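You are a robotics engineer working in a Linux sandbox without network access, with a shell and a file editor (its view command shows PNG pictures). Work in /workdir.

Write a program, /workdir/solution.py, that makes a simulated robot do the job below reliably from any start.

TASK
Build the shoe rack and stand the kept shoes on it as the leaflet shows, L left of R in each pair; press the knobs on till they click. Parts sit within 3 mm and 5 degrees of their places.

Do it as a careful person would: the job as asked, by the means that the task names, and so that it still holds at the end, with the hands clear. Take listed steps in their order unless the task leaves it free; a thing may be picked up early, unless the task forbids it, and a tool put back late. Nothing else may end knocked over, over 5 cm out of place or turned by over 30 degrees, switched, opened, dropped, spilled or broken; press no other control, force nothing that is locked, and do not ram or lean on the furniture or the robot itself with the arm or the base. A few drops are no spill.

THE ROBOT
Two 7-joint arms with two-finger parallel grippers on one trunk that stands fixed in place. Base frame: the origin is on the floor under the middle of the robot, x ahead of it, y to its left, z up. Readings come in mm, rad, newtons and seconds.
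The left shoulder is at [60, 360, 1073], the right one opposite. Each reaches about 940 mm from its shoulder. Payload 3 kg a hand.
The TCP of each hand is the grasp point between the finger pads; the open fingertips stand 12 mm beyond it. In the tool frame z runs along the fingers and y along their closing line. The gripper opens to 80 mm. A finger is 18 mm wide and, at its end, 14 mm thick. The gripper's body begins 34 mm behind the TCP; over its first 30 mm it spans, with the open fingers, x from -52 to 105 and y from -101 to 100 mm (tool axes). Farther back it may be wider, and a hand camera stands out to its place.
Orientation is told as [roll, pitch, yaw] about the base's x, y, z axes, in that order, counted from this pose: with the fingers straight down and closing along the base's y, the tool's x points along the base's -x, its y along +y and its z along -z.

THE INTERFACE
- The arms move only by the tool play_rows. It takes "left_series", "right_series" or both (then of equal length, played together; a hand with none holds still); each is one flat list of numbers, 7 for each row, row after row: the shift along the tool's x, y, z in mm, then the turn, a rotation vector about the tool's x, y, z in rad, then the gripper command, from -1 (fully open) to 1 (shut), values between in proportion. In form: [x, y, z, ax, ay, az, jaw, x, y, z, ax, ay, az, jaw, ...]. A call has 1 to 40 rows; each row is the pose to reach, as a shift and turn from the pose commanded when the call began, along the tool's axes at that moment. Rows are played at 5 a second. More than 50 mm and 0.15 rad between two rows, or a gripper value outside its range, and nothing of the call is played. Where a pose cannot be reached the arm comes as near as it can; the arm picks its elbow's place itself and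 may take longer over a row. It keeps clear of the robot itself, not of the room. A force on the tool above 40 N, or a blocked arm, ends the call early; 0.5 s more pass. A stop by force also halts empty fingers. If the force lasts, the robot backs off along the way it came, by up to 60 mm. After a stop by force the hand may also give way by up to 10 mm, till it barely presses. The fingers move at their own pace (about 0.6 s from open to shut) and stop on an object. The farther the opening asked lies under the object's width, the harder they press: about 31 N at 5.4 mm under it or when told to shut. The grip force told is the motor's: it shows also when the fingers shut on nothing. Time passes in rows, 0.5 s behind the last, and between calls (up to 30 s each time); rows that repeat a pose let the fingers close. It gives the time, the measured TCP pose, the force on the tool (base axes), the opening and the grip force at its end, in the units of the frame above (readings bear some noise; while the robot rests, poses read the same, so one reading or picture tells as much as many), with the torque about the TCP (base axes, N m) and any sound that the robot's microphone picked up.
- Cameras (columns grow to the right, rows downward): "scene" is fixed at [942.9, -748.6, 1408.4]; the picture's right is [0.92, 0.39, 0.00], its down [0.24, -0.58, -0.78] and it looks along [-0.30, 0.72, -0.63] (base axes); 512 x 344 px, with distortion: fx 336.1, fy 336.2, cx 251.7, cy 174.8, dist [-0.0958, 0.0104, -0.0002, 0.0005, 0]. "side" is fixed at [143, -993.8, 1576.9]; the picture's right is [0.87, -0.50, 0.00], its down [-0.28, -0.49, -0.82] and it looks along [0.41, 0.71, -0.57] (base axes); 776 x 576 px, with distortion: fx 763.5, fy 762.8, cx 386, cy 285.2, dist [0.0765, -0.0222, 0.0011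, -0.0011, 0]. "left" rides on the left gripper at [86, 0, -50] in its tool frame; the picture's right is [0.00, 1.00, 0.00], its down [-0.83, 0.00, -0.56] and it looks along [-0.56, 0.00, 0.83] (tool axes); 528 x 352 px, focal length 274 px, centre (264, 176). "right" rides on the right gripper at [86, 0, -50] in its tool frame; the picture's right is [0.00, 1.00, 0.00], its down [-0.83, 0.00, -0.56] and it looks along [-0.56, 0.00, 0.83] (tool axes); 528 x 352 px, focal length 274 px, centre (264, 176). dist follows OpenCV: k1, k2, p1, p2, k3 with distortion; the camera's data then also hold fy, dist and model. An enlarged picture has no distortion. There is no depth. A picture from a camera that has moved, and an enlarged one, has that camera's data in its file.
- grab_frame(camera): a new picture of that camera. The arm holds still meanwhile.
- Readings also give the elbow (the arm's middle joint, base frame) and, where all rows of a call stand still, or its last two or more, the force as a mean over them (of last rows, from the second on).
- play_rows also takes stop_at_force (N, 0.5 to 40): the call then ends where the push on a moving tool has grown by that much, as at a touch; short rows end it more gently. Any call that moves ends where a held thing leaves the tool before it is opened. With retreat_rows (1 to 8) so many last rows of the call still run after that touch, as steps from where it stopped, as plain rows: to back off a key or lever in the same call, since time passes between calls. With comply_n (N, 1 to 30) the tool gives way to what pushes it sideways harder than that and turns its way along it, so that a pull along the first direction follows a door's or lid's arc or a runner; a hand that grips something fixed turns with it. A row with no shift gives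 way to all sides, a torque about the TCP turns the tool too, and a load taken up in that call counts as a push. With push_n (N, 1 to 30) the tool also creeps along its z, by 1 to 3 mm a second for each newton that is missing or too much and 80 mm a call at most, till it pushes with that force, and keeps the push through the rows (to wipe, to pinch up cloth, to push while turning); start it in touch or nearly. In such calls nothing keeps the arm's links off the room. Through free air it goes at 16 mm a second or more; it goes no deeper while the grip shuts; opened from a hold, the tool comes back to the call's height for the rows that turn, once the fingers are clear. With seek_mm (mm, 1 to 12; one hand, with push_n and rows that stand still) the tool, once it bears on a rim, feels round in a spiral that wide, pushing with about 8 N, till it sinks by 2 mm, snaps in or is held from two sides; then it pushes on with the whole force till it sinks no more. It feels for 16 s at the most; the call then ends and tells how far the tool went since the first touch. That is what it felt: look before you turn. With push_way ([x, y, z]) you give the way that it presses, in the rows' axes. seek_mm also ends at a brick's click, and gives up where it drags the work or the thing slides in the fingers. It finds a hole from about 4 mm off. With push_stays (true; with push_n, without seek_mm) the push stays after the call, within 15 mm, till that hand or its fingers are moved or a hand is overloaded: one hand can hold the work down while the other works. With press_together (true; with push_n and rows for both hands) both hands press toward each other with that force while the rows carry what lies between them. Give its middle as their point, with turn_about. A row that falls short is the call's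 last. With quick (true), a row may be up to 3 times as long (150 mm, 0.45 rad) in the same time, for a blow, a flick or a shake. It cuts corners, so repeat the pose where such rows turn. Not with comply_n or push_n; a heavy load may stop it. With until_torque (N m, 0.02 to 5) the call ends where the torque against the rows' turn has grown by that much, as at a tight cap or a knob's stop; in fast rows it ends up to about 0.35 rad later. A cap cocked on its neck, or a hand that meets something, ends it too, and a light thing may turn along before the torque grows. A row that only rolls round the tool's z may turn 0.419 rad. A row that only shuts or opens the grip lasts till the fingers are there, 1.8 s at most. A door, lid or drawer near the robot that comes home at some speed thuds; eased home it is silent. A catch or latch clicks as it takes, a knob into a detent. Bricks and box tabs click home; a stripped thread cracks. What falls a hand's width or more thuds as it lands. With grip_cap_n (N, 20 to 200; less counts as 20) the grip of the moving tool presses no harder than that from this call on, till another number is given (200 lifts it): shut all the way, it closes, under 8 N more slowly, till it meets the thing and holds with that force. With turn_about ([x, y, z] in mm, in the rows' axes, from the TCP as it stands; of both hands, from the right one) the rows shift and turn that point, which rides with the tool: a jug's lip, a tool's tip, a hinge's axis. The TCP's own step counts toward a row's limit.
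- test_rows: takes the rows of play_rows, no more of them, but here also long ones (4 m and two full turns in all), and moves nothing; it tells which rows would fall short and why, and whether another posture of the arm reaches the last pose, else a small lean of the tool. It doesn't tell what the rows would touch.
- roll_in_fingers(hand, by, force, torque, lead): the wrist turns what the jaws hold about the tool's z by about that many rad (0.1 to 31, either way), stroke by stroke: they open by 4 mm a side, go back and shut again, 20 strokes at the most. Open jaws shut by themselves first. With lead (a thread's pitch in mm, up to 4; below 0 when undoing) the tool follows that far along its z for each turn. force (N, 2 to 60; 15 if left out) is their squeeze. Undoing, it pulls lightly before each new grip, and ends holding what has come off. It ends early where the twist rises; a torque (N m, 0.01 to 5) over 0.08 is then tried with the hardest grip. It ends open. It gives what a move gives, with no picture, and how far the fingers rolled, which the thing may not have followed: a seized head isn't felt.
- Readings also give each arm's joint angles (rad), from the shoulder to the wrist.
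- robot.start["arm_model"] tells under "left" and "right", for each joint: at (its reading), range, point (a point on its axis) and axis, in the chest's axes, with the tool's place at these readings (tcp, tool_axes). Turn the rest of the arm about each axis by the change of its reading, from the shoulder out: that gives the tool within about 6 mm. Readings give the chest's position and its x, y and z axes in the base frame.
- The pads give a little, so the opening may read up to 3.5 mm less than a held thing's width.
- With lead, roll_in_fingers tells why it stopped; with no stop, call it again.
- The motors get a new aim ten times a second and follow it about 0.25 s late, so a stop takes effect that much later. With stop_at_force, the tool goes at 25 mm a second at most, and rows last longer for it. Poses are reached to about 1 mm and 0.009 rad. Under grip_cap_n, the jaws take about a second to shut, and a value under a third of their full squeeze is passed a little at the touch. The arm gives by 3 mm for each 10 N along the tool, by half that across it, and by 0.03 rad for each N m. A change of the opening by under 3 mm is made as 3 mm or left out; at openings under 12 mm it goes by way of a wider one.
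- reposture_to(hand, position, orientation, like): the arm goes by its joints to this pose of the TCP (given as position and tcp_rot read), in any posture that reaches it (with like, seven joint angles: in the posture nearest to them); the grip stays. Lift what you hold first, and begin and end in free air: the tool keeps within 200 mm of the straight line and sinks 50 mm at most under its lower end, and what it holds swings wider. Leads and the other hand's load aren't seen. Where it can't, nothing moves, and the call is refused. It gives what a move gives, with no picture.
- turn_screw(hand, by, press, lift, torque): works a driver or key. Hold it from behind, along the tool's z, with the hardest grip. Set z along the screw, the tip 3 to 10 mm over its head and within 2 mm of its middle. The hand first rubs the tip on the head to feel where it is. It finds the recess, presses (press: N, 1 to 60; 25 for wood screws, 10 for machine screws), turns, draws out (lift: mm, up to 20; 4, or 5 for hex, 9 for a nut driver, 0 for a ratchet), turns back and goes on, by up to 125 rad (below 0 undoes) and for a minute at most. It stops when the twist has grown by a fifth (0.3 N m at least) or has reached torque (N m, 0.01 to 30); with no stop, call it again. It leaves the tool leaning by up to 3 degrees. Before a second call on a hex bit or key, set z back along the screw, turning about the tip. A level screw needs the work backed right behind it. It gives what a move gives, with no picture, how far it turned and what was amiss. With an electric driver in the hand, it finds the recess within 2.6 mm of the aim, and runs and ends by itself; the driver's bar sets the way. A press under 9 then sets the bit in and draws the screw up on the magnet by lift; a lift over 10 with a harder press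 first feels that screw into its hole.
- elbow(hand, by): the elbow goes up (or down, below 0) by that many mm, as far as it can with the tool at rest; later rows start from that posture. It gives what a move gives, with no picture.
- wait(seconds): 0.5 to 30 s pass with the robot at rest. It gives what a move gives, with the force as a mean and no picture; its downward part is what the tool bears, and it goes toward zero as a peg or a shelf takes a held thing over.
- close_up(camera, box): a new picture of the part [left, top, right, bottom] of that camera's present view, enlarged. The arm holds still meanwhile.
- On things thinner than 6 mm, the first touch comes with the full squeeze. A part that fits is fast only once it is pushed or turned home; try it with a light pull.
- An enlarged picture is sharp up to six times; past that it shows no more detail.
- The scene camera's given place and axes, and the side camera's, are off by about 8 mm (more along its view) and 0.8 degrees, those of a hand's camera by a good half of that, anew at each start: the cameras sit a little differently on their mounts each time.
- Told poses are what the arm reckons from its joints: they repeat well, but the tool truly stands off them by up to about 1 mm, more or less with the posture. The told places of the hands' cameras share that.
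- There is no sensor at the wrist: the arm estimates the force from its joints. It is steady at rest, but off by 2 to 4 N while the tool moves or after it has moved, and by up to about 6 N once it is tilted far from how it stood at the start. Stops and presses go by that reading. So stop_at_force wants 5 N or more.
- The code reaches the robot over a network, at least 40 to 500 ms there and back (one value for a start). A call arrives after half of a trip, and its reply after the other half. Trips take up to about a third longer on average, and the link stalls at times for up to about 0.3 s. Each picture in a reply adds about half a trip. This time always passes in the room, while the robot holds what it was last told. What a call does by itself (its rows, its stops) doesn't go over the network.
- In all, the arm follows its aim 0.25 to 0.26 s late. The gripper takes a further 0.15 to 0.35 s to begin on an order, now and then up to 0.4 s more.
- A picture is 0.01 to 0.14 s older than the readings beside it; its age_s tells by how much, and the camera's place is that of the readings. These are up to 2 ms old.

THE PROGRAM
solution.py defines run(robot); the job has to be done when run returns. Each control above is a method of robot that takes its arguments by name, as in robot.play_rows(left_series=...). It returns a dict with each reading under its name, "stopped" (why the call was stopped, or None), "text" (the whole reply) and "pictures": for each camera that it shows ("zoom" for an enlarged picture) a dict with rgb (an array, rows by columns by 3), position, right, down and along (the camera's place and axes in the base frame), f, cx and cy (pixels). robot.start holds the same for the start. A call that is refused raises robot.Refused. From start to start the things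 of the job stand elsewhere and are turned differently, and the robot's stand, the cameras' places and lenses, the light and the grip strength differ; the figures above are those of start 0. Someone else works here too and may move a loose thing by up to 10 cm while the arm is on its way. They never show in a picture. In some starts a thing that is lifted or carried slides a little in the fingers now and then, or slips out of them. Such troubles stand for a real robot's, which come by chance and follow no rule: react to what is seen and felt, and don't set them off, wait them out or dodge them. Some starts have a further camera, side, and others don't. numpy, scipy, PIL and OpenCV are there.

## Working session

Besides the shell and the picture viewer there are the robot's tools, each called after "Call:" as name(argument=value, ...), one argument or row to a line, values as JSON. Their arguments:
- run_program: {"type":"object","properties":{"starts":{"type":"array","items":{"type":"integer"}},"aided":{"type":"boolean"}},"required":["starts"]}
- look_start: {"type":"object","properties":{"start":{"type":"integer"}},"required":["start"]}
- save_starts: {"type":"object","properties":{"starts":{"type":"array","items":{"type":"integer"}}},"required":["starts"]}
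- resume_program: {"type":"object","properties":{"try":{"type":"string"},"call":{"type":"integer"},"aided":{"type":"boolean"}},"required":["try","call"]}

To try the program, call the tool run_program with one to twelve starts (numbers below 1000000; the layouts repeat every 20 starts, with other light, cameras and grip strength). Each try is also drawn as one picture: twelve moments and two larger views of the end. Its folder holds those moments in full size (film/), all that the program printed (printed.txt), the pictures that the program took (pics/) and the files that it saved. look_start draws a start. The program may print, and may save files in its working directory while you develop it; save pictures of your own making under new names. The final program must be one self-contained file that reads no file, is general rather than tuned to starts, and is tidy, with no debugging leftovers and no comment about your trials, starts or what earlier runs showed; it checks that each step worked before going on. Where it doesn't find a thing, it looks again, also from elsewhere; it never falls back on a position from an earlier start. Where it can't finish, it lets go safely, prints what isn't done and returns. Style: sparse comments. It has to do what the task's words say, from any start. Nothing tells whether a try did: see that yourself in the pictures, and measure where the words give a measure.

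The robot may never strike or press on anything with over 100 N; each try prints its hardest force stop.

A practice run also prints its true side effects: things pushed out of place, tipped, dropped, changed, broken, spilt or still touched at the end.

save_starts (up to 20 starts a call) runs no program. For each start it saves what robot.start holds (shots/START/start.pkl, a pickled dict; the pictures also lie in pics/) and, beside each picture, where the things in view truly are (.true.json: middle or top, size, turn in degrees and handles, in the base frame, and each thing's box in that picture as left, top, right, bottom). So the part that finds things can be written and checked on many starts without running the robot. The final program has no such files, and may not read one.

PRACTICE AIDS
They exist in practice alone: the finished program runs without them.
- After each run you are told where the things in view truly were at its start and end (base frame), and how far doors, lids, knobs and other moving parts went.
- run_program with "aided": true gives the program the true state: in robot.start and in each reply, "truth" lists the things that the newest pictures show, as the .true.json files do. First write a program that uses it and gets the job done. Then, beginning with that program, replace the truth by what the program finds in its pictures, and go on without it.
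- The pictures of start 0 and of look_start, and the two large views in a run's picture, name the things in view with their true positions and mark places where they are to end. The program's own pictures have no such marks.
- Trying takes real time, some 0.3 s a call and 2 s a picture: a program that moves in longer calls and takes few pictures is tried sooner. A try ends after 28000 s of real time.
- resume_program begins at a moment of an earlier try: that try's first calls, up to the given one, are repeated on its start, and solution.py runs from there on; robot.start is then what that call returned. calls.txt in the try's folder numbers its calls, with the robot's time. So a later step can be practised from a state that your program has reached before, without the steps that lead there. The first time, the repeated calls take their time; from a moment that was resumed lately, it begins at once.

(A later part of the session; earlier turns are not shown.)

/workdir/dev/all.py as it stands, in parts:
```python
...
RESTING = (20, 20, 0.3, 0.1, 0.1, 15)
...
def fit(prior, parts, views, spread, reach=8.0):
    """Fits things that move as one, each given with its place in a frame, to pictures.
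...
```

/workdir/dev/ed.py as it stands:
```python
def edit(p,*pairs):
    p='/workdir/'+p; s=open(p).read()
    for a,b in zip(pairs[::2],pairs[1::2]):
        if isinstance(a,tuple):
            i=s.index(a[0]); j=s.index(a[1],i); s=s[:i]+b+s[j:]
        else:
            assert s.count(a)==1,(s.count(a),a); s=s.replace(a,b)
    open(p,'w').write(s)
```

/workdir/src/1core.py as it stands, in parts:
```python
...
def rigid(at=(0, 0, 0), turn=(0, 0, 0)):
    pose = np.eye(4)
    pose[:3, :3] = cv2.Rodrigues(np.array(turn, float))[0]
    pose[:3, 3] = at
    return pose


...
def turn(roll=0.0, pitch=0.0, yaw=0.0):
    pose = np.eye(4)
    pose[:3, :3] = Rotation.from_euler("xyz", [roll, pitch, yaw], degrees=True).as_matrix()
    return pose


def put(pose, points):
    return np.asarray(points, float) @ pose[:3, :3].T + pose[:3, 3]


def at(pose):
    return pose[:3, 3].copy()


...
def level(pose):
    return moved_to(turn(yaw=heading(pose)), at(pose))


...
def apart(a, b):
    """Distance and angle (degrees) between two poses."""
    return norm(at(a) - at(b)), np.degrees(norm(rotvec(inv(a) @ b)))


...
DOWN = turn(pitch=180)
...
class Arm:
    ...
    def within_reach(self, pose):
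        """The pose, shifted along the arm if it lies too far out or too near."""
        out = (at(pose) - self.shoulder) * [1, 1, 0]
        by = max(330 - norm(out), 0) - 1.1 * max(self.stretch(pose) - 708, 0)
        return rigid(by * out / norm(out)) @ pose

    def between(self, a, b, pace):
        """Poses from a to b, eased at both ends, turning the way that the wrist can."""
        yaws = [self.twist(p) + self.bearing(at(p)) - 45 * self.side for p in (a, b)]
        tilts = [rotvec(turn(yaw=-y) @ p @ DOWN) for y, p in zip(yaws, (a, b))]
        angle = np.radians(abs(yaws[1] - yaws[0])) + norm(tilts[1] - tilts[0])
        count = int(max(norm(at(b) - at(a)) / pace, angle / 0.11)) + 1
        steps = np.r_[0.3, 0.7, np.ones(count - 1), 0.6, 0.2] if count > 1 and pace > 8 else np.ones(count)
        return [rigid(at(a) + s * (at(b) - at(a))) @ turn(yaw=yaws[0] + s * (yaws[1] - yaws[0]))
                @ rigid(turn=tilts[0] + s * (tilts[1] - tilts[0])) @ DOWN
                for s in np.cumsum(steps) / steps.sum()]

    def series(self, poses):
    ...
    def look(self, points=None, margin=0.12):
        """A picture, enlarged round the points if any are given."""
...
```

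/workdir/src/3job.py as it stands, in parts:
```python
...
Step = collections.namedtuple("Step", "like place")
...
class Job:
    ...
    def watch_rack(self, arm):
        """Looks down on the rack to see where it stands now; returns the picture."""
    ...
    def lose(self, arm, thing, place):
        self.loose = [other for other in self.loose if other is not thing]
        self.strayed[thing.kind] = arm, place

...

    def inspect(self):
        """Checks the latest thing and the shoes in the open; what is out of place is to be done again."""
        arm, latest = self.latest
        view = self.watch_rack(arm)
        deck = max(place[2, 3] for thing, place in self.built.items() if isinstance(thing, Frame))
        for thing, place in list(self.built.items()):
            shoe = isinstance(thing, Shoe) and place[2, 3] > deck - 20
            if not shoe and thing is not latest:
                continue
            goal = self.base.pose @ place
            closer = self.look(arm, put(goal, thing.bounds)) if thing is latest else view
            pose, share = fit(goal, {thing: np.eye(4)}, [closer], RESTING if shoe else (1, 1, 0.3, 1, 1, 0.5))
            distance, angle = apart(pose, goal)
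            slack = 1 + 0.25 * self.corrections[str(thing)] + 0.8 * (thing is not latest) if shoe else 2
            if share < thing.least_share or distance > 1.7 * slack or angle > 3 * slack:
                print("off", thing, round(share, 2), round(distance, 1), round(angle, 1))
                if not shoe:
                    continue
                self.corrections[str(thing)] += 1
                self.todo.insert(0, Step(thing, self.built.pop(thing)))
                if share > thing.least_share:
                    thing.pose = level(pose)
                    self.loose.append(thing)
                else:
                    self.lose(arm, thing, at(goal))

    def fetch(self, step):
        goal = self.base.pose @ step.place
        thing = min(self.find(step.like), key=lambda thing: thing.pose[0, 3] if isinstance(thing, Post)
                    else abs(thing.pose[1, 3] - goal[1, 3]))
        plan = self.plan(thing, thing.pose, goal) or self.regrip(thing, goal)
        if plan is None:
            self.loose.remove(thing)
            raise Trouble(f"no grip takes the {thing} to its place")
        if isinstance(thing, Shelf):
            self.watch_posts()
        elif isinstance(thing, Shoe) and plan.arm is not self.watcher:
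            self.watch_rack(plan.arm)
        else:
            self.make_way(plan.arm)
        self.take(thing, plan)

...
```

```bash
cd /workdir/dev; export OMP_NUM_THREADS=1; cat > e3.py <<'E'
from ed import edit
edit('src/1core.py',
'''        return [rigid(at(a) + s * (at(b) - at(a))) @ turn(yaw=yaws[0] + s * (yaws[1] - yaws[0]))
                @ rigid(turn=tilts[0] + s * (tilts[1] - tilts[0])) @ DOWN
                for s in np.cumsum(steps) / steps.sum()]
''','''        poses = [rigid(at(a) + s * (at(b) - at(a))) @ turn(yaw=yaws[0] + s * (yaws[1] - yaws[0]))
                 @ rigid(turn=tilts[0] + s * (tilts[1] - tilts[0])) @ DOWN for s in np.cumsum(steps) / steps.sum()]
        return [self.within_reach(pose) for pose in poses] if pace >= 20 else poses
''')
edit('src/3job.py',
('    def inspect(self):','    def fetch(self'),'''    def inspect(self):
        """Checks the rack and the shoes in the open; a shoe that is out of place is to be done again."""
        arm, latest = self.latest
        view = self.watch_rack(arm)
        deck = max(place[2, 3] for thing, place in self.built.items() if isinstance(thing, Frame))
        for thing, place in list(self.built.items()):
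            if not isinstance(thing, Shoe) or place[2, 3] < deck - 20:
                continue
            goal = self.base.pose @ place
            closer = self.look(arm, put(goal, thing.bounds)) if thing is latest else view
            pose, share = fit(goal, {thing: np.eye(4)}, [closer], RESTING)
            distance, angle = apart(pose, goal)
            slack = 1 + 0.25 * self.corrections[str(thing)] + 0.8 * (thing is not latest)
            if share < thing.least_share or distance > 1.7 * slack or angle > 3 * slack:
                self.corrections[str(thing)] += 1
                self.todo.insert(0, Step(thing, self.built.pop(thing)))
                if share > thing.least_share:
                    thing.pose = level(pose)
                    self.loose.append(thing)
                else:
                    self.lose(arm, thing, at(goal))

''')
E
python e3.py; (timeout 400 python fake.py 0 2>&1 | grep -v "^ *File\|^    \|hits boot" | uniq | cut -c1-160) & (timeout 400 python fake.py dbg 2 2>&1 | tail -22 | uniq| cut -c1-260 > /tmp/b.txt); wait; echo; cat /tmp/b.txt; grep PRINT /tmp/fk/log.txt; cd ..; dev/mk.sh dbg
```

```text
layout 0 errors 1 1 1 1 1 1 2 2 3 1 1 0 1 1 1 334 calls 98 pics 46 s

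  !! hand hits strap shoe R go
  !! hand hits trainer L go
  !! hand hits trainer R go
  !! hand hits knob go
  !! hand hits base go
  !! hand hits shelf go
  !! hand hits post go
  !! hand hits strap shoe L go
  !! hand hits strap shoe R go
  !! hand hits trainer L go
  !! hand hits trainer R go
  !! hand hits knob go
layout 2 errors 1 1 1 1 1 1 2 2 1 1 2 2 2 2 2 348 calls 101 pics 51 s
 295 PRINT Trouble: no grip takes the strap shoe R to its place
```

Call:
run_program(
  starts=[40,42,43,44,47,49,51,52,55,56,58,59],
  aided=true,
)

```text
start 40: the program ran to its end; ended at 946 s after 469 calls; force stops 0; side effects: none; picture: runs/021_start40/film.png
truly, at the start (base frame, mm): shoe rack base middle [789.0, 9.0, 757.0], turned -92.0 degrees; slatted rack shelf middle [745.0, 428.0, 751.0], turned 59.0 degrees; rack post middle [618.0, 214.0, 823.0], turned -87.0 degrees; rack post middle [692.0, 217.0, 823.0], turned -87.0 degrees; rack post middle [767.0, 221.0, 823.0], turned -87.0 degrees; rack post middle [842.0, 225.0, 823.0], turned -87.0 degrees; toddler boot middle [791.0, -397.0, 784.0], turned -87.0 degrees; toddler boot middle [633.0, -227.0, 784.0], turned -94.0 degrees; toddler strap shoe middle [623.0, -303.0, 767.0], turned 91.0 degrees; toddler strap shoe middle [795.0, -230.0, 767.0], turned -93.0 degrees; toddler trainer middle [629.0, -394.0, 774.0], turned -95.0 degrees; toddler trainer middle [793.0, -313.0, 774.0], turned -89.0 degrees; rack knob middle [601.0, 47.0, 756.0], turned 93.0 degrees; rack knob middle [605.0, -7.0, 756.0], turned 93.0 degrees; rack knob middle [608.0, -60.0, 756.0], turned 93.0 degrees; rack knob middle [611.0, -114.0, 756.0], turned 93.0 degrees
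truly, at the end (base frame, mm): shoe rack base middle [789.0, 9.0, 757.0], turned -92.0 degrees; slatted rack shelf middle [789.0, 9.0, 890.0], turned -2.0 degrees; rack post middle [853.0, -140.0, 835.0], turned 178.0 degrees; rack post middle [861.0, 154.0, 835.0], turned -2.0 degrees; rack post middle [717.0, -136.0, 835.0], turned -92.0 degrees; rack post middle [725.0, 158.0, 835.0], turned -92.0 degrees; toddler boot middle [788.0, 41.0, 801.0], turned -90.0 degrees; toddler boot middle [788.0, -24.0, 801.0], turned -92.0 degrees; toddler strap shoe middle [792.0, 107.0, 911.0], turned -91.0 degrees; toddler strap shoe middle [789.0, 45.0, 911.0], turned -91.0 degrees; toddler trainer middle [788.0, -27.0, 918.0], turned -94.0 degrees; toddler trainer middle [786.0, -89.0, 918.0], turned -91.0 degrees; rack knob middle [861.0, 154.0, 914.0], turned 153.0 degrees; rack knob middle [725.0, 158.0, 914.0], turned 87.0 degrees; rack knob middle [717.0, -136.0, 914.0], turned 96.0 degrees; rack knob middle [853.0, -140.0, 914.0], turned 64.0 degrees

start 42: the program ran to its end; ended at 997 s after 452 calls; force stops 0; side effects: none; picture: runs/021_start42/film.png
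truly, at the start (base frame, mm): shoe rack base middle [744.0, 13.0, 757.0], turned -90.0 degrees; slatted rack shelf middle [724.0, 377.0, 751.0], turned -92.0 degrees; rack post middle [604.0, 226.0, 823.0], turned -89.0 degrees; rack post middle [679.0, 227.0, 823.0], turned -89.0 degrees; rack post middle [754.0, 228.0, 823.0], turned -89.0 degrees; rack post middle [829.0, 230.0, 823.0], turned -89.0 degrees; toddler boot middle [791.0, -405.0, 784.0], turned -88.0 degrees; toddler boot middle [636.0, -231.0, 784.0], turned -95.0 degrees; toddler strap shoe middle [632.0, -315.0, 767.0], turned -89.0 degrees; toddler strap shoe middle [791.0, -227.0, 767.0], turned 103.0 degrees; toddler trainer middle [629.0, -398.0, 774.0], turned -96.0 degrees; toddler trainer middle [794.0, -321.0, 774.0], turned -90.0 degrees; rack knob middle [592.0, 85.0, 756.0], turned 91.0 degrees; rack knob middle [593.0, 31.0, 756.0], turned 91.0 degrees; rack knob middle [594.0, -23.0, 756.0], turned 91.0 degrees; rack knob middle [595.0, -77.0, 756.0], turned 91.0 degrees
truly, at the end (base frame, mm): shoe rack base middle [744.0, 13.0, 757.0], turned -90.0 degrees; slatted rack shelf middle [744.0, 13.0, 890.0], turned 180.0 degrees; rack post middle [812.0, -135.0, 835.0], turned 179.0 degrees; rack post middle [813.0, 159.0, 835.0], turned 0.0 degrees; rack post middle [676.0, -134.0, 835.0], turned -180.0 degrees; rack post middle [677.0, 160.0, 835.0], turned -90.0 degrees; toddler boot middle [745.0, 44.0, 801.0], turned -89.0 degrees; toddler boot middle [745.0, -20.0, 801.0], turned -90.0 degrees; toddler strap shoe middle [744.0, 110.0, 911.0], turned -91.0 degrees; toddler strap shoe middle [743.0, 48.0, 911.0], turned -90.0 degrees; toddler trainer middle [743.0, -23.0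, 918.0], turned -90.0 degrees; toddler trainer middle [743.0, -86.0, 918.0], turned -90.0 degrees; rack knob middle [813.0, 159.0, 914.0], turned 68.0 degrees; rack knob middle [677.0, 160.0, 914.0], turned 31.0 degrees; rack knob middle [676.0, -134.0, 914.0], turned 156.0 degrees; rack knob middle [812.0, -135.0, 914.0], turned 119.0 degrees

start 43: the program ran to its end; ended at 868 s after 406 calls; force stops 0; side effects: none; picture: runs/021_start43/film.png
truly, at the start (base frame, mm): shoe rack base middle [653.0, -47.0, 757.0], turned -92.0 degrees; slatted rack shelf middle [693.0, 367.0, 751.0], turned -95.0 degrees; rack post middle [498.0, 185.0, 823.0], turned -93.0 degrees; rack post middle [573.0, 182.0, 823.0], turned -93.0 degrees; rack post middle [648.0, 178.0, 823.0], turned -93.0 degrees; rack post middle [723.0, 175.0, 823.0], turned -93.0 degrees; toddler boot middle [691.0, -458.0, 784.0], turned -88.0 degrees; toddler boot middle [535.0, -285.0, 784.0], turned -95.0 degrees; toddler strap shoe middle [532.0, -369.0, 767.0], turned -89.0 degrees; toddler strap shoe middle [697.0, -291.0, 767.0], turned -94.0 degrees; toddler trainer middle [529.0, -452.0, 774.0], turned -96.0 degrees; toddler trainer middle [694.0, -374.0, 774.0], turned -90.0 degrees; rack knob middle [468.0, 7.0, 756.0], turned 98.0 degrees; rack knob middle [476.0, -46.0, 756.0], turned 98.0 degrees; rack knob middle [483.0, -100.0, 756.0], turned 98.0 degrees; rack knob middle [490.0, -153.0, 756.0], turned 98.0 degrees
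truly, at the end (base frame, mm): shoe rack base middle [653.0, -47.0, 757.0], turned -92.0 degrees; slatted rack shelf middle [653.0, -47.0, 890.0], turned 178.0 degrees; rack post middle [714.0, -197.0, 835.0], turned -92.0 degrees; rack post middle [727.0, 97.0, 835.0], turned -92.0 degrees; rack post middle [579.0, -191.0, 835.0], turned -93.0 degrees; rack post middle [591.0, 103.0, 835.0], turned -92.0 degrees; toddler boot middle [653.0, -15.0, 801.0], turned -91.0 degrees; toddler boot middle [650.0, -80.0, 801.0], turned -93.0 degrees; toddler strap shoe middle [657.0, 52.0, 911.0], turned -92.0 degrees; toddler strap shoe middle [652.0, -11.0, 911.0], turned -92.0 degrees; toddler trainer middle [650.0, -82.0, 918.0], turned -92.0 degrees; toddler trainer middle [647.0, -145.0, 918.0], turned -93.0 degrees; rack knob middle [727.0, 97.0, 914.0], turned 95.0 degrees; rack knob middle [591.0, 103.0, 914.0], turned 161.0 degrees; rack knob middle [579.0, -191.0, 914.0], turned 125.0 degrees; rack knob middle [714.0, -197.0, 914.0], turned 129.0 degrees

start 44: the program ran to its end; ended at 837 s after 363 calls; force stops 0; side effects: none; picture: runs/021_start44/film.png
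truly, at the start (base frame, mm): shoe rack base middle [699.0, 68.0, 757.0], turned -90.0 degrees; slatted rack shelf middle [710.0, 480.0, 751.0], turned 105.0 degrees; rack post middle [544.0, 280.0, 823.0], turned -88.0 degrees; rack post middle [619.0, 283.0, 823.0], turned -88.0 degrees; rack post middle [694.0, 285.0, 823.0], turned -88.0 degrees; rack post middle [769.0, 288.0, 823.0], turned -88.0 degrees; toddler boot middle [745.0, -344.0, 784.0], turned -86.0 degrees; toddler boot middle [584.0, -176.0, 784.0], turned -93.0 degrees; toddler strap shoe middle [583.0, -260.0, 767.0], turned -87.0 degrees; toddler strap shoe middle [746.0, -177.0, 767.0], turned -92.0 degrees; toddler trainer middle [583.0, -343.0, 774.0], turned -94.0 degrees; toddler trainer middle [745.0, -260.0, 774.0], turned -88.0 degrees; rack knob middle [548.0, 122.0, 756.0], turned 90.0 degrees; rack knob middle [548.0, 68.0, 756.0], turned 90.0 degrees; rack knob middle [547.0, 14.0, 756.0], turned 90.0 degrees; rack knob middle [547.0, -40.0, 756.0], turned 90.0 degrees
truly, at the end (base frame, mm): shoe rack base middle [699.0, 68.0, 757.0], turned -90.0 degrees; slatted rack shelf middle [699.0, 69.0, 890.0], turned 0.0 degrees; rack post middle [767.0, -78.0, 835.0], turned -91.0 degrees; rack post middle [767.0, 216.0, 835.0], turned -89.0 degrees; rack post middle [631.0, -79.0, 835.0], turned -90.0 degrees; toddler boot middle [698.0, 100.0, 801.0], turned -89.0 degrees; toddler boot middle [699.0, 35.0, 801.0], turned -90.0 degrees; toddler strap shoe middle [699.0, 166.0, 911.0], turned -90.0 degrees; toddler strap shoe middle [699.0, 103.0, 911.0], turned -88.0 degrees; toddler trainer middle [698.0, 34.0, 918.0], turned -90.0 degrees; toddler trainer middle [699.0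, -30.0, 918.0], turned -90.0 degrees; rack knob middle [767.0, 216.0, 914.0], turned 34.0 degrees; rack knob middle [631.0, 215.0, 914.0], turned 33.0 degrees; rack knob middle [631.0, -79.0, 914.0], turned 1.0 degrees; rack knob middle [767.0, -78.0, 914.0], turned 118.0 degrees; white power plug middle [519.0, -643.0, 758.0], turned 0.0 degrees

start 47: the program ran to its end; ended at 1047 s after 423 calls; force stops 0; side effects: none; picture: runs/021_start47/film.png
truly, at the start (base frame, mm): shoe rack base middle [672.0, 49.0, 757.0], turned -89.0 degrees; slatted rack shelf middle [654.0, 493.0, 751.0], turned 118.0 degrees; rack post middle [511.0, 268.0, 823.0], turned -87.0 degrees; rack post middle [586.0, 272.0, 823.0], turned -87.0 degrees; rack post middle [661.0, 277.0, 823.0], turned -87.0 degrees; rack post middle [736.0, 281.0, 823.0], turned -87.0 degrees; toddler boot middle [689.0, -353.0, 784.0], turned -86.0 degrees; toddler boot middle [527.0, -187.0, 784.0], turned -93.0 degrees; toddler strap shoe middle [527.0, -270.0, 767.0], turned -87.0 degrees; toddler strap shoe middle [689.0, -187.0, 767.0], turned -92.0 degrees; toddler trainer middle [527.0, -353.0, 774.0], turned -94.0 degrees; toddler trainer middle [689.0, -270.0, 774.0], turned -88.0 degrees; rack knob middle [517.0, 159.0, 756.0], turned 86.0 degrees; rack knob middle [513.0, 105.0, 756.0], turned 86.0 degrees; rack knob middle [509.0, 51.0, 756.0], turned 86.0 degrees; rack knob middle [505.0, -3.0, 756.0], turned 86.0 degrees
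truly, at the end (base frame, mm): shoe rack base middle [672.0, 49.0, 757.0], turned -89.0 degrees; slatted rack shelf middle [672.0, 49.0, 890.0], turned 0.0 degrees; rack post middle [742.0, -97.0, 835.0], turned -89.0 degrees; rack post middle [738.0, 197.0, 835.0], turned -89.0 degrees; rack post middle [606.0, -99.0, 835.0], turned -89.0 degrees; rack post middle [602.0, 195.0, 835.0], turned -89.0 degrees; toddler boot middle [670.0, 81.0, 801.0], turned -88.0 degrees; toddler boot middle [672.0, 17.0, 801.0], turned -89.0 degrees; toddler strap shoe middle [670.0, 147.0, 911.0], turned -89.0 degrees; toddler strap shoe middle [671.0, 85.0, 911.0], turned -88.0 degrees; toddler trainer middle [672.0, 14.0, 918.0], turned -89.0 degrees; toddler trainer middle [671.0, -49.0, 918.0], turned -90.0 degrees; rack knob middle [738.0, 197.0, 914.0], turned 60.0 degrees; rack knob middle [602.0, 195.0, 914.0], turned 31.0 degrees; rack knob middle [606.0, -99.0, 914.0], turned 24.0 degrees; rack knob middle [742.0, -97.0, 914.0], turned 115.0 degrees

start 49: the program ran to its end; ended at 326 s after 158 calls; force stops 0; side effects: none; picture: runs/021_start49/film.png
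truly, at the start (base frame, mm): shoe rack base middle [705.0, 58.0, 757.0], turned -96.0 degrees; slatted rack shelf middle [610.0, 502.0, 751.0], turned 29.0 degrees; rack post middle [552.0, 276.0, 823.0], turned -90.0 degrees; rack post middle [627.0, 276.0, 823.0], turned -90.0 degrees; rack post middle [702.0, 276.0, 823.0], turned -90.0 degrees; rack post middle [777.0, 275.0, 823.0], turned -90.0 degrees; toddler boot middle [738.0, -353.0, 784.0], turned -88.0 degrees; toddler boot middle [582.0, -181.0, 784.0], turned -95.0 degrees; toddler strap shoe middle [579.0, -264.0, 767.0], turned -89.0 degrees; toddler strap shoe middle [744.0, -186.0, 767.0], turned -94.0 degrees; toddler trainer middle [576.0, -347.0, 774.0], turned -96.0 degrees; toddler trainer middle [741.0, -269.0, 774.0], turned -90.0 degrees; rack knob middle [517.0, 110.0, 756.0], turned 87.0 degrees; rack knob middle [515.0, 56.0, 756.0], turned 87.0 degrees; rack knob middle [512.0, 2.0, 756.0], turned 87.0 degrees; rack knob middle [509.0, -52.0, 756.0], turned 87.0 degrees
truly, at the end (base frame, mm): shoe rack base middle [705.0, 58.0, 757.0], turned -96.0 degrees; slatted rack shelf middle [610.0, 502.0, 751.0], turned 29.0 degrees; rack post middle [550.0, 191.0, 763.0], turned 90.0 degrees; rack post middle [627.0, 276.0, 823.0], turned -90.0 degrees; rack post middle [702.0, 276.0, 823.0], turned -90.0 degrees; rack post middle [777.0, 275.0, 823.0], turned -90.0 degrees; toddler boot middle [709.0, 90.0, 801.0], turned -96.0 degrees; toddler boot middle [702.0, 26.0, 801.0], turned -97.0 degrees; toddler strap shoe middle [579.0, -264.0, 767.0], turned -89.0 degrees; toddler strap shoe middle [744.0, -186.0, 767.0], turned -94.0 degrees; toddler trainer middle [577.0, -347.0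, 774.0], turned -96.0 degrees; toddler trainer middle [741.0, -269.0, 774.0], turned -90.0 degrees; rack knob middle [517.0, 110.0, 756.0], turned 87.0 degrees; rack knob middle [515.0, 56.0, 756.0], turned 87.0 degrees; rack knob middle [512.0, 2.0, 756.0], turned 87.0 degrees; rack knob middle [509.0, -52.0, 756.0], turned 87.0 degrees
Not done: post, post, post, post, shelf, knob, knob, knob, knob, strap shoe L, strap shoe R, trainer L, trainer R

start 51: the program ran to its end; ended at 467 s after 189 calls; force stops 0; side effects: none; picture: runs/021_start51/film.png
truly, at the start (base frame, mm): shoe rack base middle [623.0, -57.0, 757.0], turned -96.0 degrees; slatted rack shelf middle [578.0, 340.0, 751.0], turned 98.0 degrees; rack post middle [439.0, 183.0, 823.0], turned -88.0 degrees; rack post middle [513.0, 186.0, 823.0], turned -88.0 degrees; rack post middle [588.0, 189.0, 823.0], turned -88.0 degrees; rack post middle [663.0, 192.0, 823.0], turned -88.0 degrees; toddler boot middle [626.0, -457.0, 784.0], turned -86.0 degrees; toddler boot middle [465.0, -289.0, 784.0], turned -93.0 degrees; toddler strap shoe middle [464.0, -373.0, 767.0], turned -87.0 degrees; toddler strap shoe middle [627.0, -290.0, 767.0], turned -92.0 degrees; toddler trainer middle [464.0, -456.0, 774.0], turned -94.0 degrees; toddler trainer middle [626.0, -373.0, 774.0], turned -88.0 degrees; rack knob middle [434.0, 15.0, 756.0], turned 88.0 degrees; rack knob middle [432.0, -39.0, 756.0], turned 88.0 degrees; rack knob middle [430.0, -93.0, 756.0], turned 88.0 degrees; rack knob middle [429.0, -147.0, 756.0], turned 88.0 degrees
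truly, at the end (base frame, mm): shoe rack base middle [623.0, -57.0, 757.0], turned -96.0 degrees; slatted rack shelf middle [578.0, 340.0, 751.0], turned 98.0 degrees; rack post middle [676.0, -210.0, 835.0], turned -96.0 degrees; rack post middle [705.0, 83.0, 835.0], turned -95.0 degrees; rack post middle [545.0, 115.0, 760.0], turned 162.0 degrees; rack post middle [663.0, 192.0, 823.0], turned -88.0 degrees; toddler boot middle [625.0, -35.0, 801.0], turned -79.0 degrees; toddler boot middle [619.0, -92.0, 801.0], turned -92.0 degrees; toddler strap shoe middle [464.0, -373.0, 767.0], turned -87.0 degrees; toddler strap shoe middle [627.0, -290.0, 767.0], turned -92.0 degrees; toddler trainer middle [464.0, -456.0, 774.0], turned -94.0 degrees; toddler trainer middle [626.0, -373.0, 774.0], turned -88.0 degrees; rack knob middle [434.0, 15.0, 756.0], turned 88.0 degrees; rack knob middle [432.0, -39.0, 756.0], turned 88.0 degrees; rack knob middle [430.0, -93.0, 756.0], turned 88.0 degrees; rack knob middle [429.0, -147.0, 756.0], turned 88.0 degrees
Not done: post, post, shelf, knob, knob, knob, knob, strap shoe L, strap shoe R, trainer L, trainer R

start 52: the program ran to its end; ended at 1020 s after 430 calls; force stops 0; side effects: none; picture: runs/021_start52/film.png
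truly, at the start (base frame, mm): shoe rack base middle [663.0, 106.0, 757.0], turned -85.0 degrees; slatted rack shelf middle [542.0, 541.0, 751.0], turned -165.0 degrees; rack post middle [494.0, 319.0, 823.0], turned -89.0 degrees; rack post middle [569.0, 319.0, 823.0], turned -89.0 degrees; rack post middle [644.0, 320.0, 823.0], turned -89.0 degrees; rack post middle [719.0, 321.0, 823.0], turned -89.0 degrees; toddler boot middle [695.0, -294.0, 784.0], turned -84.0 degrees; toddler boot middle [526.0, -134.0, 784.0], turned -91.0 degrees; toddler strap shoe middle [530.0, -218.0, 767.0], turned -85.0 degrees; toddler strap shoe middle [688.0, -127.0, 767.0], turned -90.0 degrees; toddler trainer middle [533.0, -301.0, 774.0], turned -92.0 degrees; toddler trainer middle [691.0, -210.0, 774.0], turned -86.0 degrees; rack knob middle [494.0, 145.0, 756.0], turned 82.0 degrees; rack knob middle [486.0, 92.0, 756.0], turned 82.0 degrees; rack knob middle [478.0, 38.0, 756.0], turned 82.0 degrees; rack knob middle [470.0, -15.0, 756.0], turned 82.0 degrees
truly, at the end (base frame, mm): shoe rack base middle [663.0, 106.0, 757.0], turned -85.0 degrees; slatted rack shelf middle [663.0, 106.0, 890.0], turned -175.0 degrees; rack post middle [744.0, -34.0, 835.0], turned -175.0 degrees; rack post middle [718.0, 258.0, 835.0], turned -85.0 degrees; rack post middle [609.0, -47.0, 835.0], turned -85.0 degrees; rack post middle [582.0, 246.0, 835.0], turned -85.0 degrees; toddler boot middle [660.0, 138.0, 801.0], turned -84.0 degrees; toddler boot middle [667.0, 73.0, 801.0], turned -86.0 degrees; toddler strap shoe middle [654.0, 203.0, 911.0], turned -84.0 degrees; toddler strap shoe middle [660.0, 141.0, 911.0], turned -85.0 degrees; toddler trainer middle [665.0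, 71.0, 918.0], turned -84.0 degrees; toddler trainer middle [672.0, 8.0, 918.0], turned -85.0 degrees; rack knob middle [582.0, 246.0, 914.0], turned 56.0 degrees; rack knob middle [609.0, -47.0, 914.0], turned 86.0 degrees; rack knob middle [744.0, -34.0, 914.0], turned 52.0 degrees; white power plug middle [469.0, -593.0, 758.0], turned 0.0 degrees

start 55: the program ran to its end; ended at 799 s after 349 calls; force stops 0; side effects: none; picture: runs/021_start55/film.png
truly, at the start (base frame, mm): shoe rack base middle [696.0, 69.0, 757.0], turned -91.0 degrees; slatted rack shelf middle [700.0, 446.0, 751.0], turned 98.0 degrees; rack post middle [563.0, 274.0, 823.0], turned -89.0 degrees; rack post middle [637.0, 276.0, 823.0], turned -89.0 degrees; rack post middle [712.0, 278.0, 823.0], turned -89.0 degrees; rack post middle [787.0, 279.0, 823.0], turned -89.0 degrees; toddler boot middle [723.0, -354.0, 784.0], turned -88.0 degrees; toddler boot middle [566.0, -182.0, 784.0], turned -95.0 degrees; toddler strap shoe middle [563.0, -265.0, 767.0], turned -89.0 degrees; toddler strap shoe middle [728.0, -187.0, 767.0], turned -94.0 degrees; toddler trainer middle [561.0, -348.0, 774.0], turned -96.0 degrees; toddler trainer middle [725.0, -270.0, 774.0], turned -90.0 degrees; rack knob middle [528.0, 138.0, 756.0], turned 96.0 degrees; rack knob middle [534.0, 84.0, 756.0], turned 96.0 degrees; rack knob middle [540.0, 30.0, 756.0], turned 96.0 degrees; rack knob middle [546.0, -23.0, 756.0], turned 96.0 degrees
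truly, at the end (base frame, mm): shoe rack base middle [696.0, 69.0, 757.0], turned -91.0 degrees; slatted rack shelf middle [695.0, 69.0, 890.0], turned -1.0 degrees; rack post middle [762.0, -79.0, 835.0], turned -91.0 degrees; rack post middle [765.0, 215.0, 835.0], turned -91.0 degrees; rack post middle [627.0, -77.0, 835.0], turned -91.0 degrees; rack post middle [629.0, 217.0, 835.0], turned -90.0 degrees; toddler boot middle [695.0, 100.0, 801.0], turned -90.0 degrees; toddler boot middle [695.0, 37.0, 801.0], turned -91.0 degrees; toddler strap shoe middle [696.0, 166.0, 911.0], turned -91.0 degrees; toddler strap shoe middle [696.0, 106.0, 911.0], turned -89.0 degrees; toddler trainer middle [696.0, 34.0, 918.0], turned -90.0 degrees; toddler trainer middle [694.0, -29.0, 918.0], turned -91.0 degrees; rack knob middle [765.0, 215.0, 914.0], turned 63.0 degrees; rack knob middle [629.0, 217.0, 914.0], turned 64.0 degrees; rack knob middle [627.0, -77.0, 914.0], turned 68.0 degrees; rack knob middle [762.0, -79.0, 914.0], turned 125.0 degrees

start 56: the program ran to its end; ended at 904 s after 372 calls; force stops 0; side effects: none; picture: runs/021_start56/film.png
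truly, at the start (base frame, mm): shoe rack base middle [551.0, 149.0, 757.0], turned -88.0 degrees; slatted rack shelf middle [476.0, 546.0, 751.0], turned 101.0 degrees; rack post middle [380.0, 368.0, 823.0], turned -90.0 degrees; rack post middle [455.0, 369.0, 823.0], turned -90.0 degrees; rack post middle [530.0, 369.0, 823.0], turned -90.0 degrees; rack post middle [605.0, 369.0, 823.0], turned -90.0 degrees; toddler boot middle [579.0, -250.0, 784.0], turned -84.0 degrees; toddler boot middle [411.0, -90.0, 784.0], turned -91.0 degrees; toddler strap shoe middle [414.0, -174.0, 767.0], turned -85.0 degrees; toddler strap shoe middle [572.0, -83.0, 767.0], turned -90.0 degrees; toddler trainer middle [417.0, -257.0, 774.0], turned -92.0 degrees; toddler trainer middle [576.0, -166.0, 774.0], turned -86.0 degrees; rack knob middle [368.0, 226.0, 756.0], turned 92.0 degrees; rack knob middle [370.0, 172.0, 756.0], turned 92.0 degrees; rack knob middle [372.0, 118.0, 756.0], turned 92.0 degrees; rack knob middle [374.0, 64.0, 756.0], turned 92.0 degrees
truly, at the end (base frame, mm): shoe rack base middle [551.0, 149.0, 757.0], turned -88.0 degrees; slatted rack shelf middle [552.0, 149.0, 890.0], turned 2.0 degrees; rack post middle [624.0, 3.0, 835.0], turned -178.0 degrees; rack post middle [615.0, 297.0, 835.0], turned -87.0 degrees; rack post middle [488.0, -1.0, 835.0], turned -88.0 degrees; rack post middle [479.0, 293.0, 835.0], turned -89.0 degrees; toddler boot middle [550.0, 181.0, 801.0], turned -87.0 degrees; toddler boot middle [553.0, 116.0, 801.0], turned -89.0 degrees; toddler strap shoe middle [549.0, 247.0, 911.0], turned -89.0 degrees; toddler strap shoe middle [549.0, 184.0, 911.0], turned -88.0 degrees; toddler trainer middle [552.0, 113.0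, 918.0], turned -88.0 degrees; toddler trainer middle [554.0, 50.0, 918.0], turned -88.0 degrees; rack knob middle [615.0, 297.0, 914.0], turned 64.0 degrees; rack knob middle [479.0, 293.0, 914.0], turned 69.0 degrees; rack knob middle [488.0, -1.0, 914.0], turned 32.0 degrees; rack knob middle [624.0, 3.0, 914.0], turned 33.0 degrees

start 58: the program ran to its end; ended at 1058 s after 443 calls; force stops 0; side effects: none; picture: runs/021_start58/film.png
truly, at the start (base frame, mm): shoe rack base middle [556.0, 103.0, 757.0], turned -89.0 degrees; slatted rack shelf middle [574.0, 486.0, 751.0], turned -86.0 degrees; rack post middle [414.0, 328.0, 823.0], turned -90.0 degrees; rack post middle [489.0, 328.0, 823.0], turned -90.0 degrees; rack post middle [564.0, 328.0, 823.0], turned -90.0 degrees; rack post middle [639.0, 328.0, 823.0], turned -90.0 degrees; toddler boot middle [577.0, -294.0, 784.0], turned -87.0 degrees; toddler boot middle [417.0, -125.0, 784.0], turned -94.0 degrees; toddler strap shoe middle [416.0, -209.0, 767.0], turned -88.0 degrees; toddler strap shoe middle [579.0, -127.0, 767.0], turned -93.0 degrees; toddler trainer middle [415.0, -292.0, 774.0], turned -95.0 degrees; toddler trainer middle [578.0, -210.0, 774.0], turned -89.0 degrees; rack knob middle [408.0, 194.0, 756.0], turned 86.0 degrees; rack knob middle [405.0, 140.0, 756.0], turned 86.0 degrees; rack knob middle [401.0, 87.0, 756.0], turned 86.0 degrees; rack knob middle [398.0, 33.0, 756.0], turned 86.0 degrees
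truly, at the end (base frame, mm): shoe rack base middle [556.0, 103.0, 757.0], turned -89.0 degrees; slatted rack shelf middle [555.0, 102.0, 890.0], turned -179.0 degrees; rack post middle [626.0, -43.0, 835.0], turned -90.0 degrees; rack post middle [622.0, 251.0, 835.0], turned -90.0 degrees; rack post middle [490.0, -45.0, 835.0], turned -90.0 degrees; rack post middle [486.0, 249.0, 835.0], turned -89.0 degrees; toddler boot middle [554.0, 135.0, 801.0], turned -88.0 degrees; toddler boot middle [555.0, 70.0, 801.0], turned -89.0 degrees; toddler strap shoe middle [555.0, 201.0, 911.0], turned -90.0 degrees; toddler strap shoe middle [555.0, 139.0, 911.0], turned -89.0 degrees; toddler trainer middle [555.0, 68.0, 918.0], turned -89.0 degrees; toddler trainer middle [556.0, 3.0, 918.0], turned -90.0 degrees; rack knob middle [622.0, 251.0, 914.0], turned 27.0 degrees; rack knob middle [486.0, 249.0, 914.0], turned 32.0 degrees; rack knob middle [490.0, -45.0, 914.0], turned -8.0 degrees; rack knob middle [626.0, -43.0, 914.0], turned -6.0 degrees

start 59: the program ran to its end; ended at 789 s after 367 calls; force stops 0; side effects: none; picture: runs/021_start59/film.png
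truly, at the start (base frame, mm): shoe rack base middle [744.0, -44.0, 757.0], turned -87.0 degrees; slatted rack shelf middle [756.0, 379.0, 751.0], turned -81.0 degrees; rack post middle [577.0, 166.0, 823.0], turned -86.0 degrees; rack post middle [651.0, 172.0, 823.0], turned -86.0 degrees; rack post middle [726.0, 177.0, 823.0], turned -86.0 degrees; rack post middle [801.0, 183.0, 823.0], turned -86.0 degrees; toddler boot middle [782.0, -448.0, 784.0], turned -86.0 degrees; toddler boot middle [620.0, -281.0, 784.0], turned -93.0 degrees; toddler strap shoe middle [620.0, -365.0, 767.0], turned -87.0 degrees; toddler strap shoe middle [784.0, -263.0, 767.0], turned -96.0 degrees; toddler trainer middle [620.0, -448.0, 774.0], turned -94.0 degrees; toddler trainer middle [782.0, -364.0, 774.0], turned -88.0 degrees; rack knob middle [581.0, 23.0, 756.0], turned 83.0 degrees; rack knob middle [574.0, -31.0, 756.0], turned 83.0 degrees; rack knob middle [568.0, -84.0, 756.0], turned 83.0 degrees; rack knob middle [562.0, -138.0, 756.0], turned 83.0 degrees
truly, at the end (base frame, mm): shoe rack base middle [744.0, -44.0, 757.0], turned -87.0 degrees; slatted rack shelf middle [744.0, -44.0, 890.0], turned -177.0 degrees; rack post middle [820.0, -187.0, 835.0], turned -177.0 degrees; rack post middle [804.0, 106.0, 835.0], turned 3.0 degrees; rack post middle [685.0, -195.0, 835.0], turned -177.0 degrees; rack post middle [668.0, 99.0, 835.0], turned -87.0 degrees; toddler boot middle [742.0, -13.0, 801.0], turned -86.0 degrees; toddler boot middle [746.0, -77.0, 801.0], turned -87.0 degrees; toddler strap shoe middle [738.0, 54.0, 911.0], turned -87.0 degrees; toddler strap shoe middle [742.0, -8.0, 911.0], turned -85.0 degrees; toddler trainer middle [746.0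, -80.0, 918.0], turned -87.0 degrees; toddler trainer middle [750.0, -143.0, 918.0], turned -87.0 degrees; rack knob middle [804.0, 106.0, 914.0], turned 86.0 degrees; rack knob middle [668.0, 99.0, 914.0], turned 141.0 degrees; rack knob middle [685.0, -195.0, 914.0], turned 120.0 degrees; rack knob middle [820.0, -187.0, 914.0], turned 47.0 degrees
```

```bash
cd /workdir; for d in runs/021_*; do echo "== $d"; grep PRINT $d/log.txt | cut -c1-150 | awk '{k=$0; $1=""; if($0!=p) print k; p=$0}' | head -8; done; dev/lg 021_start49 60 100 | tail -22
```

```text
== runs/021_start40
== runs/021_start42
== runs/021_start43
  27 PRINT Trouble: the base was not seen in one place from all sides
 358 PRINT Trouble: the trainer L is not where it was
== runs/021_start44
 285 PRINT Trouble: the strap shoe L is not where it was
== runs/021_start47
 293 PRINT Trouble: stopped in row 4 (right hand): the held thing left the tool; the commanded pose is now the measured one
 379 PRINT Trouble: the trainer R is not where it was
== runs/021_start49
  95 PRINT Trouble: the post did not go into its socket
 158 PRINT Not done: post, post, post, post, shelf, knob, knob, knob, knob, strap shoe L, strap shoe R, trainer L, trainer R
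== runs/021_start51
 134 PRINT Trouble: the rack's corner is not where it was
 189 PRINT Not done: post, post, shelf, knob, knob, knob, knob, strap shoe L, strap shoe R, trainer L, trainer R
== runs/021_start52
 112 PRINT Trouble: the post did not go into its socket
 311 PRINT Trouble: the strap shoe L is not where it was
== runs/021_start55
== runs/021_start56
== runs/021_start58
 347 PRINT Trouble: the trainer L is not where it was
 402 PRINT Trouble: stopped in row 5 (right hand): the held thing left the tool; the commanded pose is now the measured one
== runs/021_start59
  68 PRINT Trouble: the boot R is not where it was
 106 PRINT Trouble: the post did not go into its socket
 68 fit63 attempt-take boot R [30, 31] s0.88 [-0. -0.2 0.] [0. 0. 0.] err [0.3 1.7] z -0.1 yaw 0.2 tilt 0.0/0
 68 fit64 attempt-take boot R [31] s0.91 [-0. -0.1 -0.] [0. 0. -0.] err [0.3 1.6] z -0.2 yaw 0.1 tilt 0.1/0
 71 take-feel right [549.0, -177.0, 824.2] [-0. 0. 85.] F [0.8, 0.4, 2.0] w 64.0 0.0 t159 el [232 -278 1338]
 72 take-jaws right [549.0, -177.0, 824.0] [0. 0. 85.] F [-0.1, 0.7, 2.6] w 48.8 19.0 t161 el [232 -278 1338]
 75 lower-feel right [669.4, 30.4, 842.0] [-0. 0. 83.] F [0.3, 1.4, 1.5] w 48.2 22.9 TOUCH t172 el [295 -197 1229]
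 79 fit65 rack [32] s0.96 [-0.1 -0.1 -0.6] [0. 0.1 -0.] err [0.5 0.5] z -0.9 yaw -0.3 tilt 0.1/0
 79 fit66 attempt-inspect boot L [32] s0.73 [1. 0. 0.] [0. -0. 0.4] err [1. -0.3] z -0.8 yaw 0.1 tilt 0.0/0
 80 fit67 attempt-inspect boot R [33] s0.69 [0.6 -0.7 0.2] [0. -0.1 -0.7] err [0.6 0.4] z -0.6 yaw 0.0 tilt 0.1/0
 82 fit68 attempt-take post [34] s0.93 [0.1 2.8 -0.2] [0.1 -0. -4.2] err [0.6 0.] z -0.2 yaw -0.4 tilt 0.1/0
 82 fit69 attempt-take post [34] s0.93 [-0. 0.1 -0.1] [0.1 -0. -0.] err [0.6 0.1] z -0.3 yaw -0.5 tilt 0.2/0
 84 fit70 attempt-take post [34, 35] s0.94 [-0. 0.2 -0.2] [0.1 -0. -0.2] err [0.6 0.2] z -0.5 yaw -0.6 tilt 0.1/0
 84 fit71 attempt-take post [35] s0.94 [-0.1 0. 0.] [0. 0. 0.3] err [0.5 0.2] z -0.4 yaw -0.3 tilt 0.1/0
 87 take-feel right [552.0, 275.9, 868.8] [0. -7. 90.] F [0.4, 0.9, 0.6] w 33.7 0.1 t200 el [259 -115 1157]
 88 take-jaws right [552.0, 275.9, 868.5] [0. -7. 90.] F [0.5, 1.1, 0.7] w 17.2 24.0 t202 el [259 -115 1157]
 91 fit72 line_up-rack [36] s1.00 [0.4 -0. 0.] [-0. -0. -0.] err [0.9 0.4] z -0.2 yaw -0.3 tilt 0.0/0
 92 fit73 attempt-fit_post post [36, 37] s0.75 [-0. -0.5 1.1] [0.2 3.3 -0.2] err [0.6 -2.1] z -1.3 yaw 0.0 tilt 3.3/0
 94 lower-feel right [757.7, -95.9, 896.2] [0. -10. 83.] F [-0.5, 0.1, 0.6] w 17.2 24.3 TOUCH t216 el [324 -268 1242]
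 95 lower-feel right [756.9, -96.1, 896.2] [0. -10. 83.] F [1.1, 0.7, 1.1] w 17.2 23.8 TOUCH t217 el [323 -269 1243]
 95 PRINT Trouble: the post did not go into its socket
 96 recover-jaws right [757.0, -96.1, 896.2] [0. -10. 83.] F [0.9, 0.8, 0.8] w 17.2 23.4 t219 el [323 -269 1243]
 99 fit74 line_up-rack [38] s1.00 [0.1 -0.1 -0.] [0. -0. -0.] err [0.9 0.4] z -0.3 yaw -0.3 tilt 0.0/0
 100 fit75 attempt-fit_post post [38, 39] s0.77 [-0. -0.1 -0.1] [-0.3 -0.2 0.2] err [-0.2 -1.6] z -1.2 yaw -0.1 tilt 0.4/3
```

```bash
cd /workdir; dev/lg 021_start49 100 112 | head -22; grep PRINT runs/021_start49/log.txt | head -4;  echo; dev/lg 021_start51 128 146 | head -32;grep PRINT runs/021_start51/log.txt | head -6; ls runs/021_start49/v03[6-9]*png runs/021_start49/v04[0-3]*png
```

```text
 100 fit75 attempt-fit_post post [38, 39] s0.77 [-0. -0.1 -0.1] [-0.3 -0.2 0.2] err [-0.2 -1.6] z -1.2 yaw -0.1 tilt 0.4/3
 102 lower-feel right [757.4, -94.9, 896.3] [0. -10. 84.] F [0.7, 0.1, 0.3] w 17.2 24.0 TOUCH t227 el [325 -271 1241]
 103 lower-feel right [757.6, -94.9, 896.3] [0. -10. 84.] F [-0.2, -0.5, 0.0] w 17.2 24.2 TOUCH t229 el [325 -271 1241]
 103 PRINT Trouble: the post did not go into its socket
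 104 recover-jaws right [756.6, -95.2, 896.4] [0. -10. 84.] F [-0.4, -0.5, -1.1] w 17.2 23.7 t231 el [324 -271 1243]
 107 fit76 line_up-rack [40] s1.00 [0.1 0.1 0.] [-0. -0. -0.] err [1. 0.5] z -0.2 yaw -0.4 tilt 0.0/0
 108 fit77 attempt-fit_post post [40, 41] s0.80 [-0. 0.1 1.5] [-0.2 0.2 0.2] err [-0.1 -2.1] z -1.6 yaw -0.8 tilt 0.4/3
 110 lower-feel right [757.1, -96.5, 897.6] [-1. -10. 84.] F [0.9, 0.2, 0.7] w 17.2 24.2 TOUCH t240 el [322 -272 1246]
 111 lower-feel right [757.5, -96.6, 897.6] [-1. -10. 84.] F [1.0, 0.8, 0.9] w 17.2 24.3 TOUCH t241 el [323 -272 1245]
 111 PRINT Trouble: the post did not go into its socket
 112 recover-jaws right [757.5, -96.5, 897.6] [-1. -10. 84.] F [0.9, 1.0, 1.0] w 17.2 24.6 t243 el [323 -272 1245]
  95 PRINT Trouble: the post did not go into its socket
 103 PRINT Trouble: the post did not go into its socket
 111 PRINT Trouble: the post did not go into its socket
 119 PRINT Trouble: the post did not go into its socket

 128 take-feel left [588.5, 188.6, 869.1] [0. 0. -88.] F [-0.9, -0.9, 0.9] w 33.6 0.1 t305 el [220 266 1342]
 129 take-jaws left [588.5, 188.7, 869.2] [0. 0. -88.] F [-0.6, -1.0, 0.9] w 17.2 29.5 t308 el [220 266 1342]
 132 fit118 line_up-rack [48] s0.00 [0. -0. 0.] [0. 0. -0.] err [-0.5 -1.] z -0.2 yaw 0.4 tilt 0.0/0
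 134 fit119 rack [49] s0.90 [0.1 -0.2 -0.8] [-0.1 0.1 0.] err [-0.5 -1.2] z -1.0 yaw 0.4 tilt 0.2/0
 134 PRINT Trouble: the rack's corner is not where it was
 135 recover-jaws left [590.8, -55.1, 1003.0] [-0. -0. -6.] F [-1.1, -2.8, 0.7] w 8.9 28.9 t325 el [192 189 1317]
 139 fit120 line_up-rack [50] s0.00 [0. -0. 0.] [0. 0. 0.] err [-0.4 -1.2] z -0.2 yaw 0.4 tilt 0.0/0
 142 fit121 rack [51] s0.91 [0.2 0.2 -0.5] [-0.1 0.1 -0.] err [-0.2 -1.1] z -0.8 yaw 0.4 tilt 0.2/0
 142 PRINT Trouble: the rack's corner is not where it was
 143 recover-jaws left [590.9, -55.1, 1003.0] [-0. 0. -5.] F [-0.1, -1.9, 0.9] w 8.9 29.2 t345 el [193 187 1316]
 145 fit122 line_up-rack [52] s0.00 [0. -0. 0.] [0. 0. -0.] err [-0.2 -1.] z -0.2 yaw 0.4 tilt 0.0/0
 134 PRINT Trouble: the rack's corner is not where it was
 142 PRINT Trouble: the rack's corner is not where it was
 147 PRINT Trouble: the rack's corner is not where it was
 154 PRINT Trouble: the rack's corner is not where it was
 161 PRINT Trouble: the rack's corner is not where it was
 168 PRINT Trouble: the rack's corner is not where it was
runs/021_start49/v036_fit_post-line_up.png
runs/021_start49/v037_attempt-fit_post.png
runs/021_start49/v038_fit_post-line_up.png
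runs/021_start49/v039_attempt-fit_post.png
runs/021_start49/v040_fit_post-line_up.png
runs/021_start49/v041_attempt-fit_post.png
runs/021_start49/v042_fit_post-line_up.png
runs/021_start49/v043_attempt-fit_post.png
```

```bash
cd /workdir; sed -n 30,60p dev/u.py; cat dev/m.py; ls runs/021_start51/v04[6-9]*png runs/021_start51/v05[0-3]*png; for r in 52 59; do grep -B9 -A9 "post did not" runs/021_start$r/log.txt | grep -E "fit_post|lower|PRINT" | sed -e 's/stopped in.*the c/T/' | cut -c1-150; done
```

```text
    for i,F in enumerate(pickle.load(open(f'/workdir/runs/{run}/fits.pkk','rb'))):
        F['i']=i; F['run']=run; F['name']=F['parts'][0][0]; yield F
def load(F):
    parts={mk(n):p for n,p in F['parts']}; views=[]
    for n,sc in F['views']:
        v=lv(f"/workdir/runs/{F['run']}/v{n:03d}*.png"); v.scene={}
        for nm,p in sc:
            if not any(str(t)==nm and apart(p,F['prior']@o)[0]<25 for t,o in parts.items()): v.scene[mk(nm)]=p
        views.append(v)
    return parts,views
def show(v,parts,pose,S=1):
    im=canvas(v,S)
    for t,o in parts.items():
        P=pose@o; e=t.edges(v,P); e=e[v.shows(v.pixels(put(P,e[:,:3])))]
        for other,pl in {**v.scene,**{p:pose@parts[p] for p in parts}}.items():
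            if len(e) and (other is not t or isinstance(t,Frame)): e=e[~other.hides(pl,at(v.camera),put(P,e[:,:3]))]
        if not len(e): continue
        sc=v.scale(put(P,e[:,:3].mean(0))); m=find_edges(v,t.image(v),P,e,max(1.2*sc,2.5),t.contrast)
        dots(im,v.pixels(put(P,e[:,:3])),(255,0,255),S); dots(im,v.pixels(put(P,m[0]))[abs(edge_misfit(v,P,m))<1.5*np.clip(sc,1,4)],(0,255,0),S,16)
    return im
def showfits(run,ids,S=1):
    return [show(v,load(F)[0],F['pose'],S) for F in fits(run) if F['i'] in ids for v in load(F)[1]]
import sys,cv2,numpy as np
# usage: m.py out cols [r] [sSCALE] files...
out,cols=sys.argv[1],int(sys.argv[2]); fs=sys.argv[3:]; rot=False; sc=1
while True:
    if fs[0]=='r': rot=True; fs=fs[1:]
    elif fs[0][0]=='s' and fs[0][1].isdigit(): sc=float(fs[0][1:]); fs=fs[1:]
    else: break
ims=[]
for f in fs:
    im=cv2.imread(f)
    if rot: im=im[::-1,::-1].copy()
    if sc!=1: im=cv2.resize(im,None,fx=sc,fy=sc,interpolation=cv2.INTER_AREA if sc<1 else cv2.INTER_CUBIC)
    cv2.putText(im,f.split('/')[-1][:-4],(3,14),0,0.45,(0,255,255),1); ims.append(im)
h=max(i.shape[0] for i in ims); w=max(i.shape[1] for i in ims)
ims=[cv2.copyMakeBorder(i,0,h-i.shape[0],0,w-i.shape[1],0) for i in ims]
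while len(ims)%cols: ims.append(ims[0]*0)
cv2.imwrite('/workdir/v/'+out+'.png',np.vstack([np.hstack(ims[i:i+cols]) for i in range(0,len(ims),cols)]))
runs/021_start51/v046_attempt-take.png
runs/021_start51/v047_attempt-take.png
runs/021_start51/v048_fit_post-line_up.png
runs/021_start51/v049_line_up-watch_rack.png
runs/021_start51/v050_fit_post-line_up.png
runs/021_start51/v051_line_up-watch_rack.png
runs/021_start51/v052_fit_post-line_up.png
runs/021_start51/v053_line_up-watch_rack.png
 109 fit106 attempt-fit_post post [41, 42] s0.92 [ 0.   0.3 -0.1] [-0.5  0.   0.4] err [ 0.6 -0.5] z -0.9 yaw -0.9 tilt 0.9/1
 111 lower-feel left [744.5, -35.5, 894.6] [ -0. -14. -85.] F [-1.1, 1.3, 0.0] w 17.3 29.3 T  t268 el [ 339  246 1197]
 112 lower-feel left [744.7, -35.0, 893.7] [ -0. -14. -85.] F [-0.9, 0.9, -1.2] w 17.3 28.9 T  t269 el [ 339  246 1197]
 112 PRINT Trouble: the post did not go into its socket
 118 fit108 attempt-fit_post post [43, 44] s0.92 [ 0.  -0.2  0.7] [ 0.2  0.1 -0.2] err [ 0.5 -1.3] z -0.7 yaw 0.3 tilt 0.6/1
 120 lower-feel left [745.3, -33.9, 880.1] [ -1. -14. -85.] F [-2.5, 1.1, 3.6] w 17.3 28.7   t283 el [ 343  245 1191]
 103 fit129 attempt-fit_post post [42, 43] s0.87 [0.  0.2 0.2] [-0.2 -0.3  0.1] err [0.2 0.3] z -0.0 yaw 0.4 tilt 0.4/0
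 105 lower-feel right [821.1, -186.7, 895.7] [-0. -7.  3.] F [1.8, 0.0, -0.1] w 17.2 37.1 stopped in row 5 (right hand): the force on the tool changed
 106 lower-feel right [821.0, -186.7, 895.6] [-0. -7.  3.] F [1.7, -0.3, 0.1] w 17.2 37.7 stopped in row 3 (right hand): the force on the tool changed
 106 PRINT Trouble: the post did not go into its socket
 111 fit131 attempt-fit_post post [44, 45] s0.86 [ 0.  -0.2  0.2] [ 0.   0.1 -0.1] err [0.2 0.3] z 0.2 yaw 0.2 tilt 0.2/0
 113 lower-feel right [820.8, -186.8, 881.6] [-0. -7.  3.] F [0.8, -0.8, 5.1] w 17.2 36.5   t250 el [ 340 -244 1197]
```

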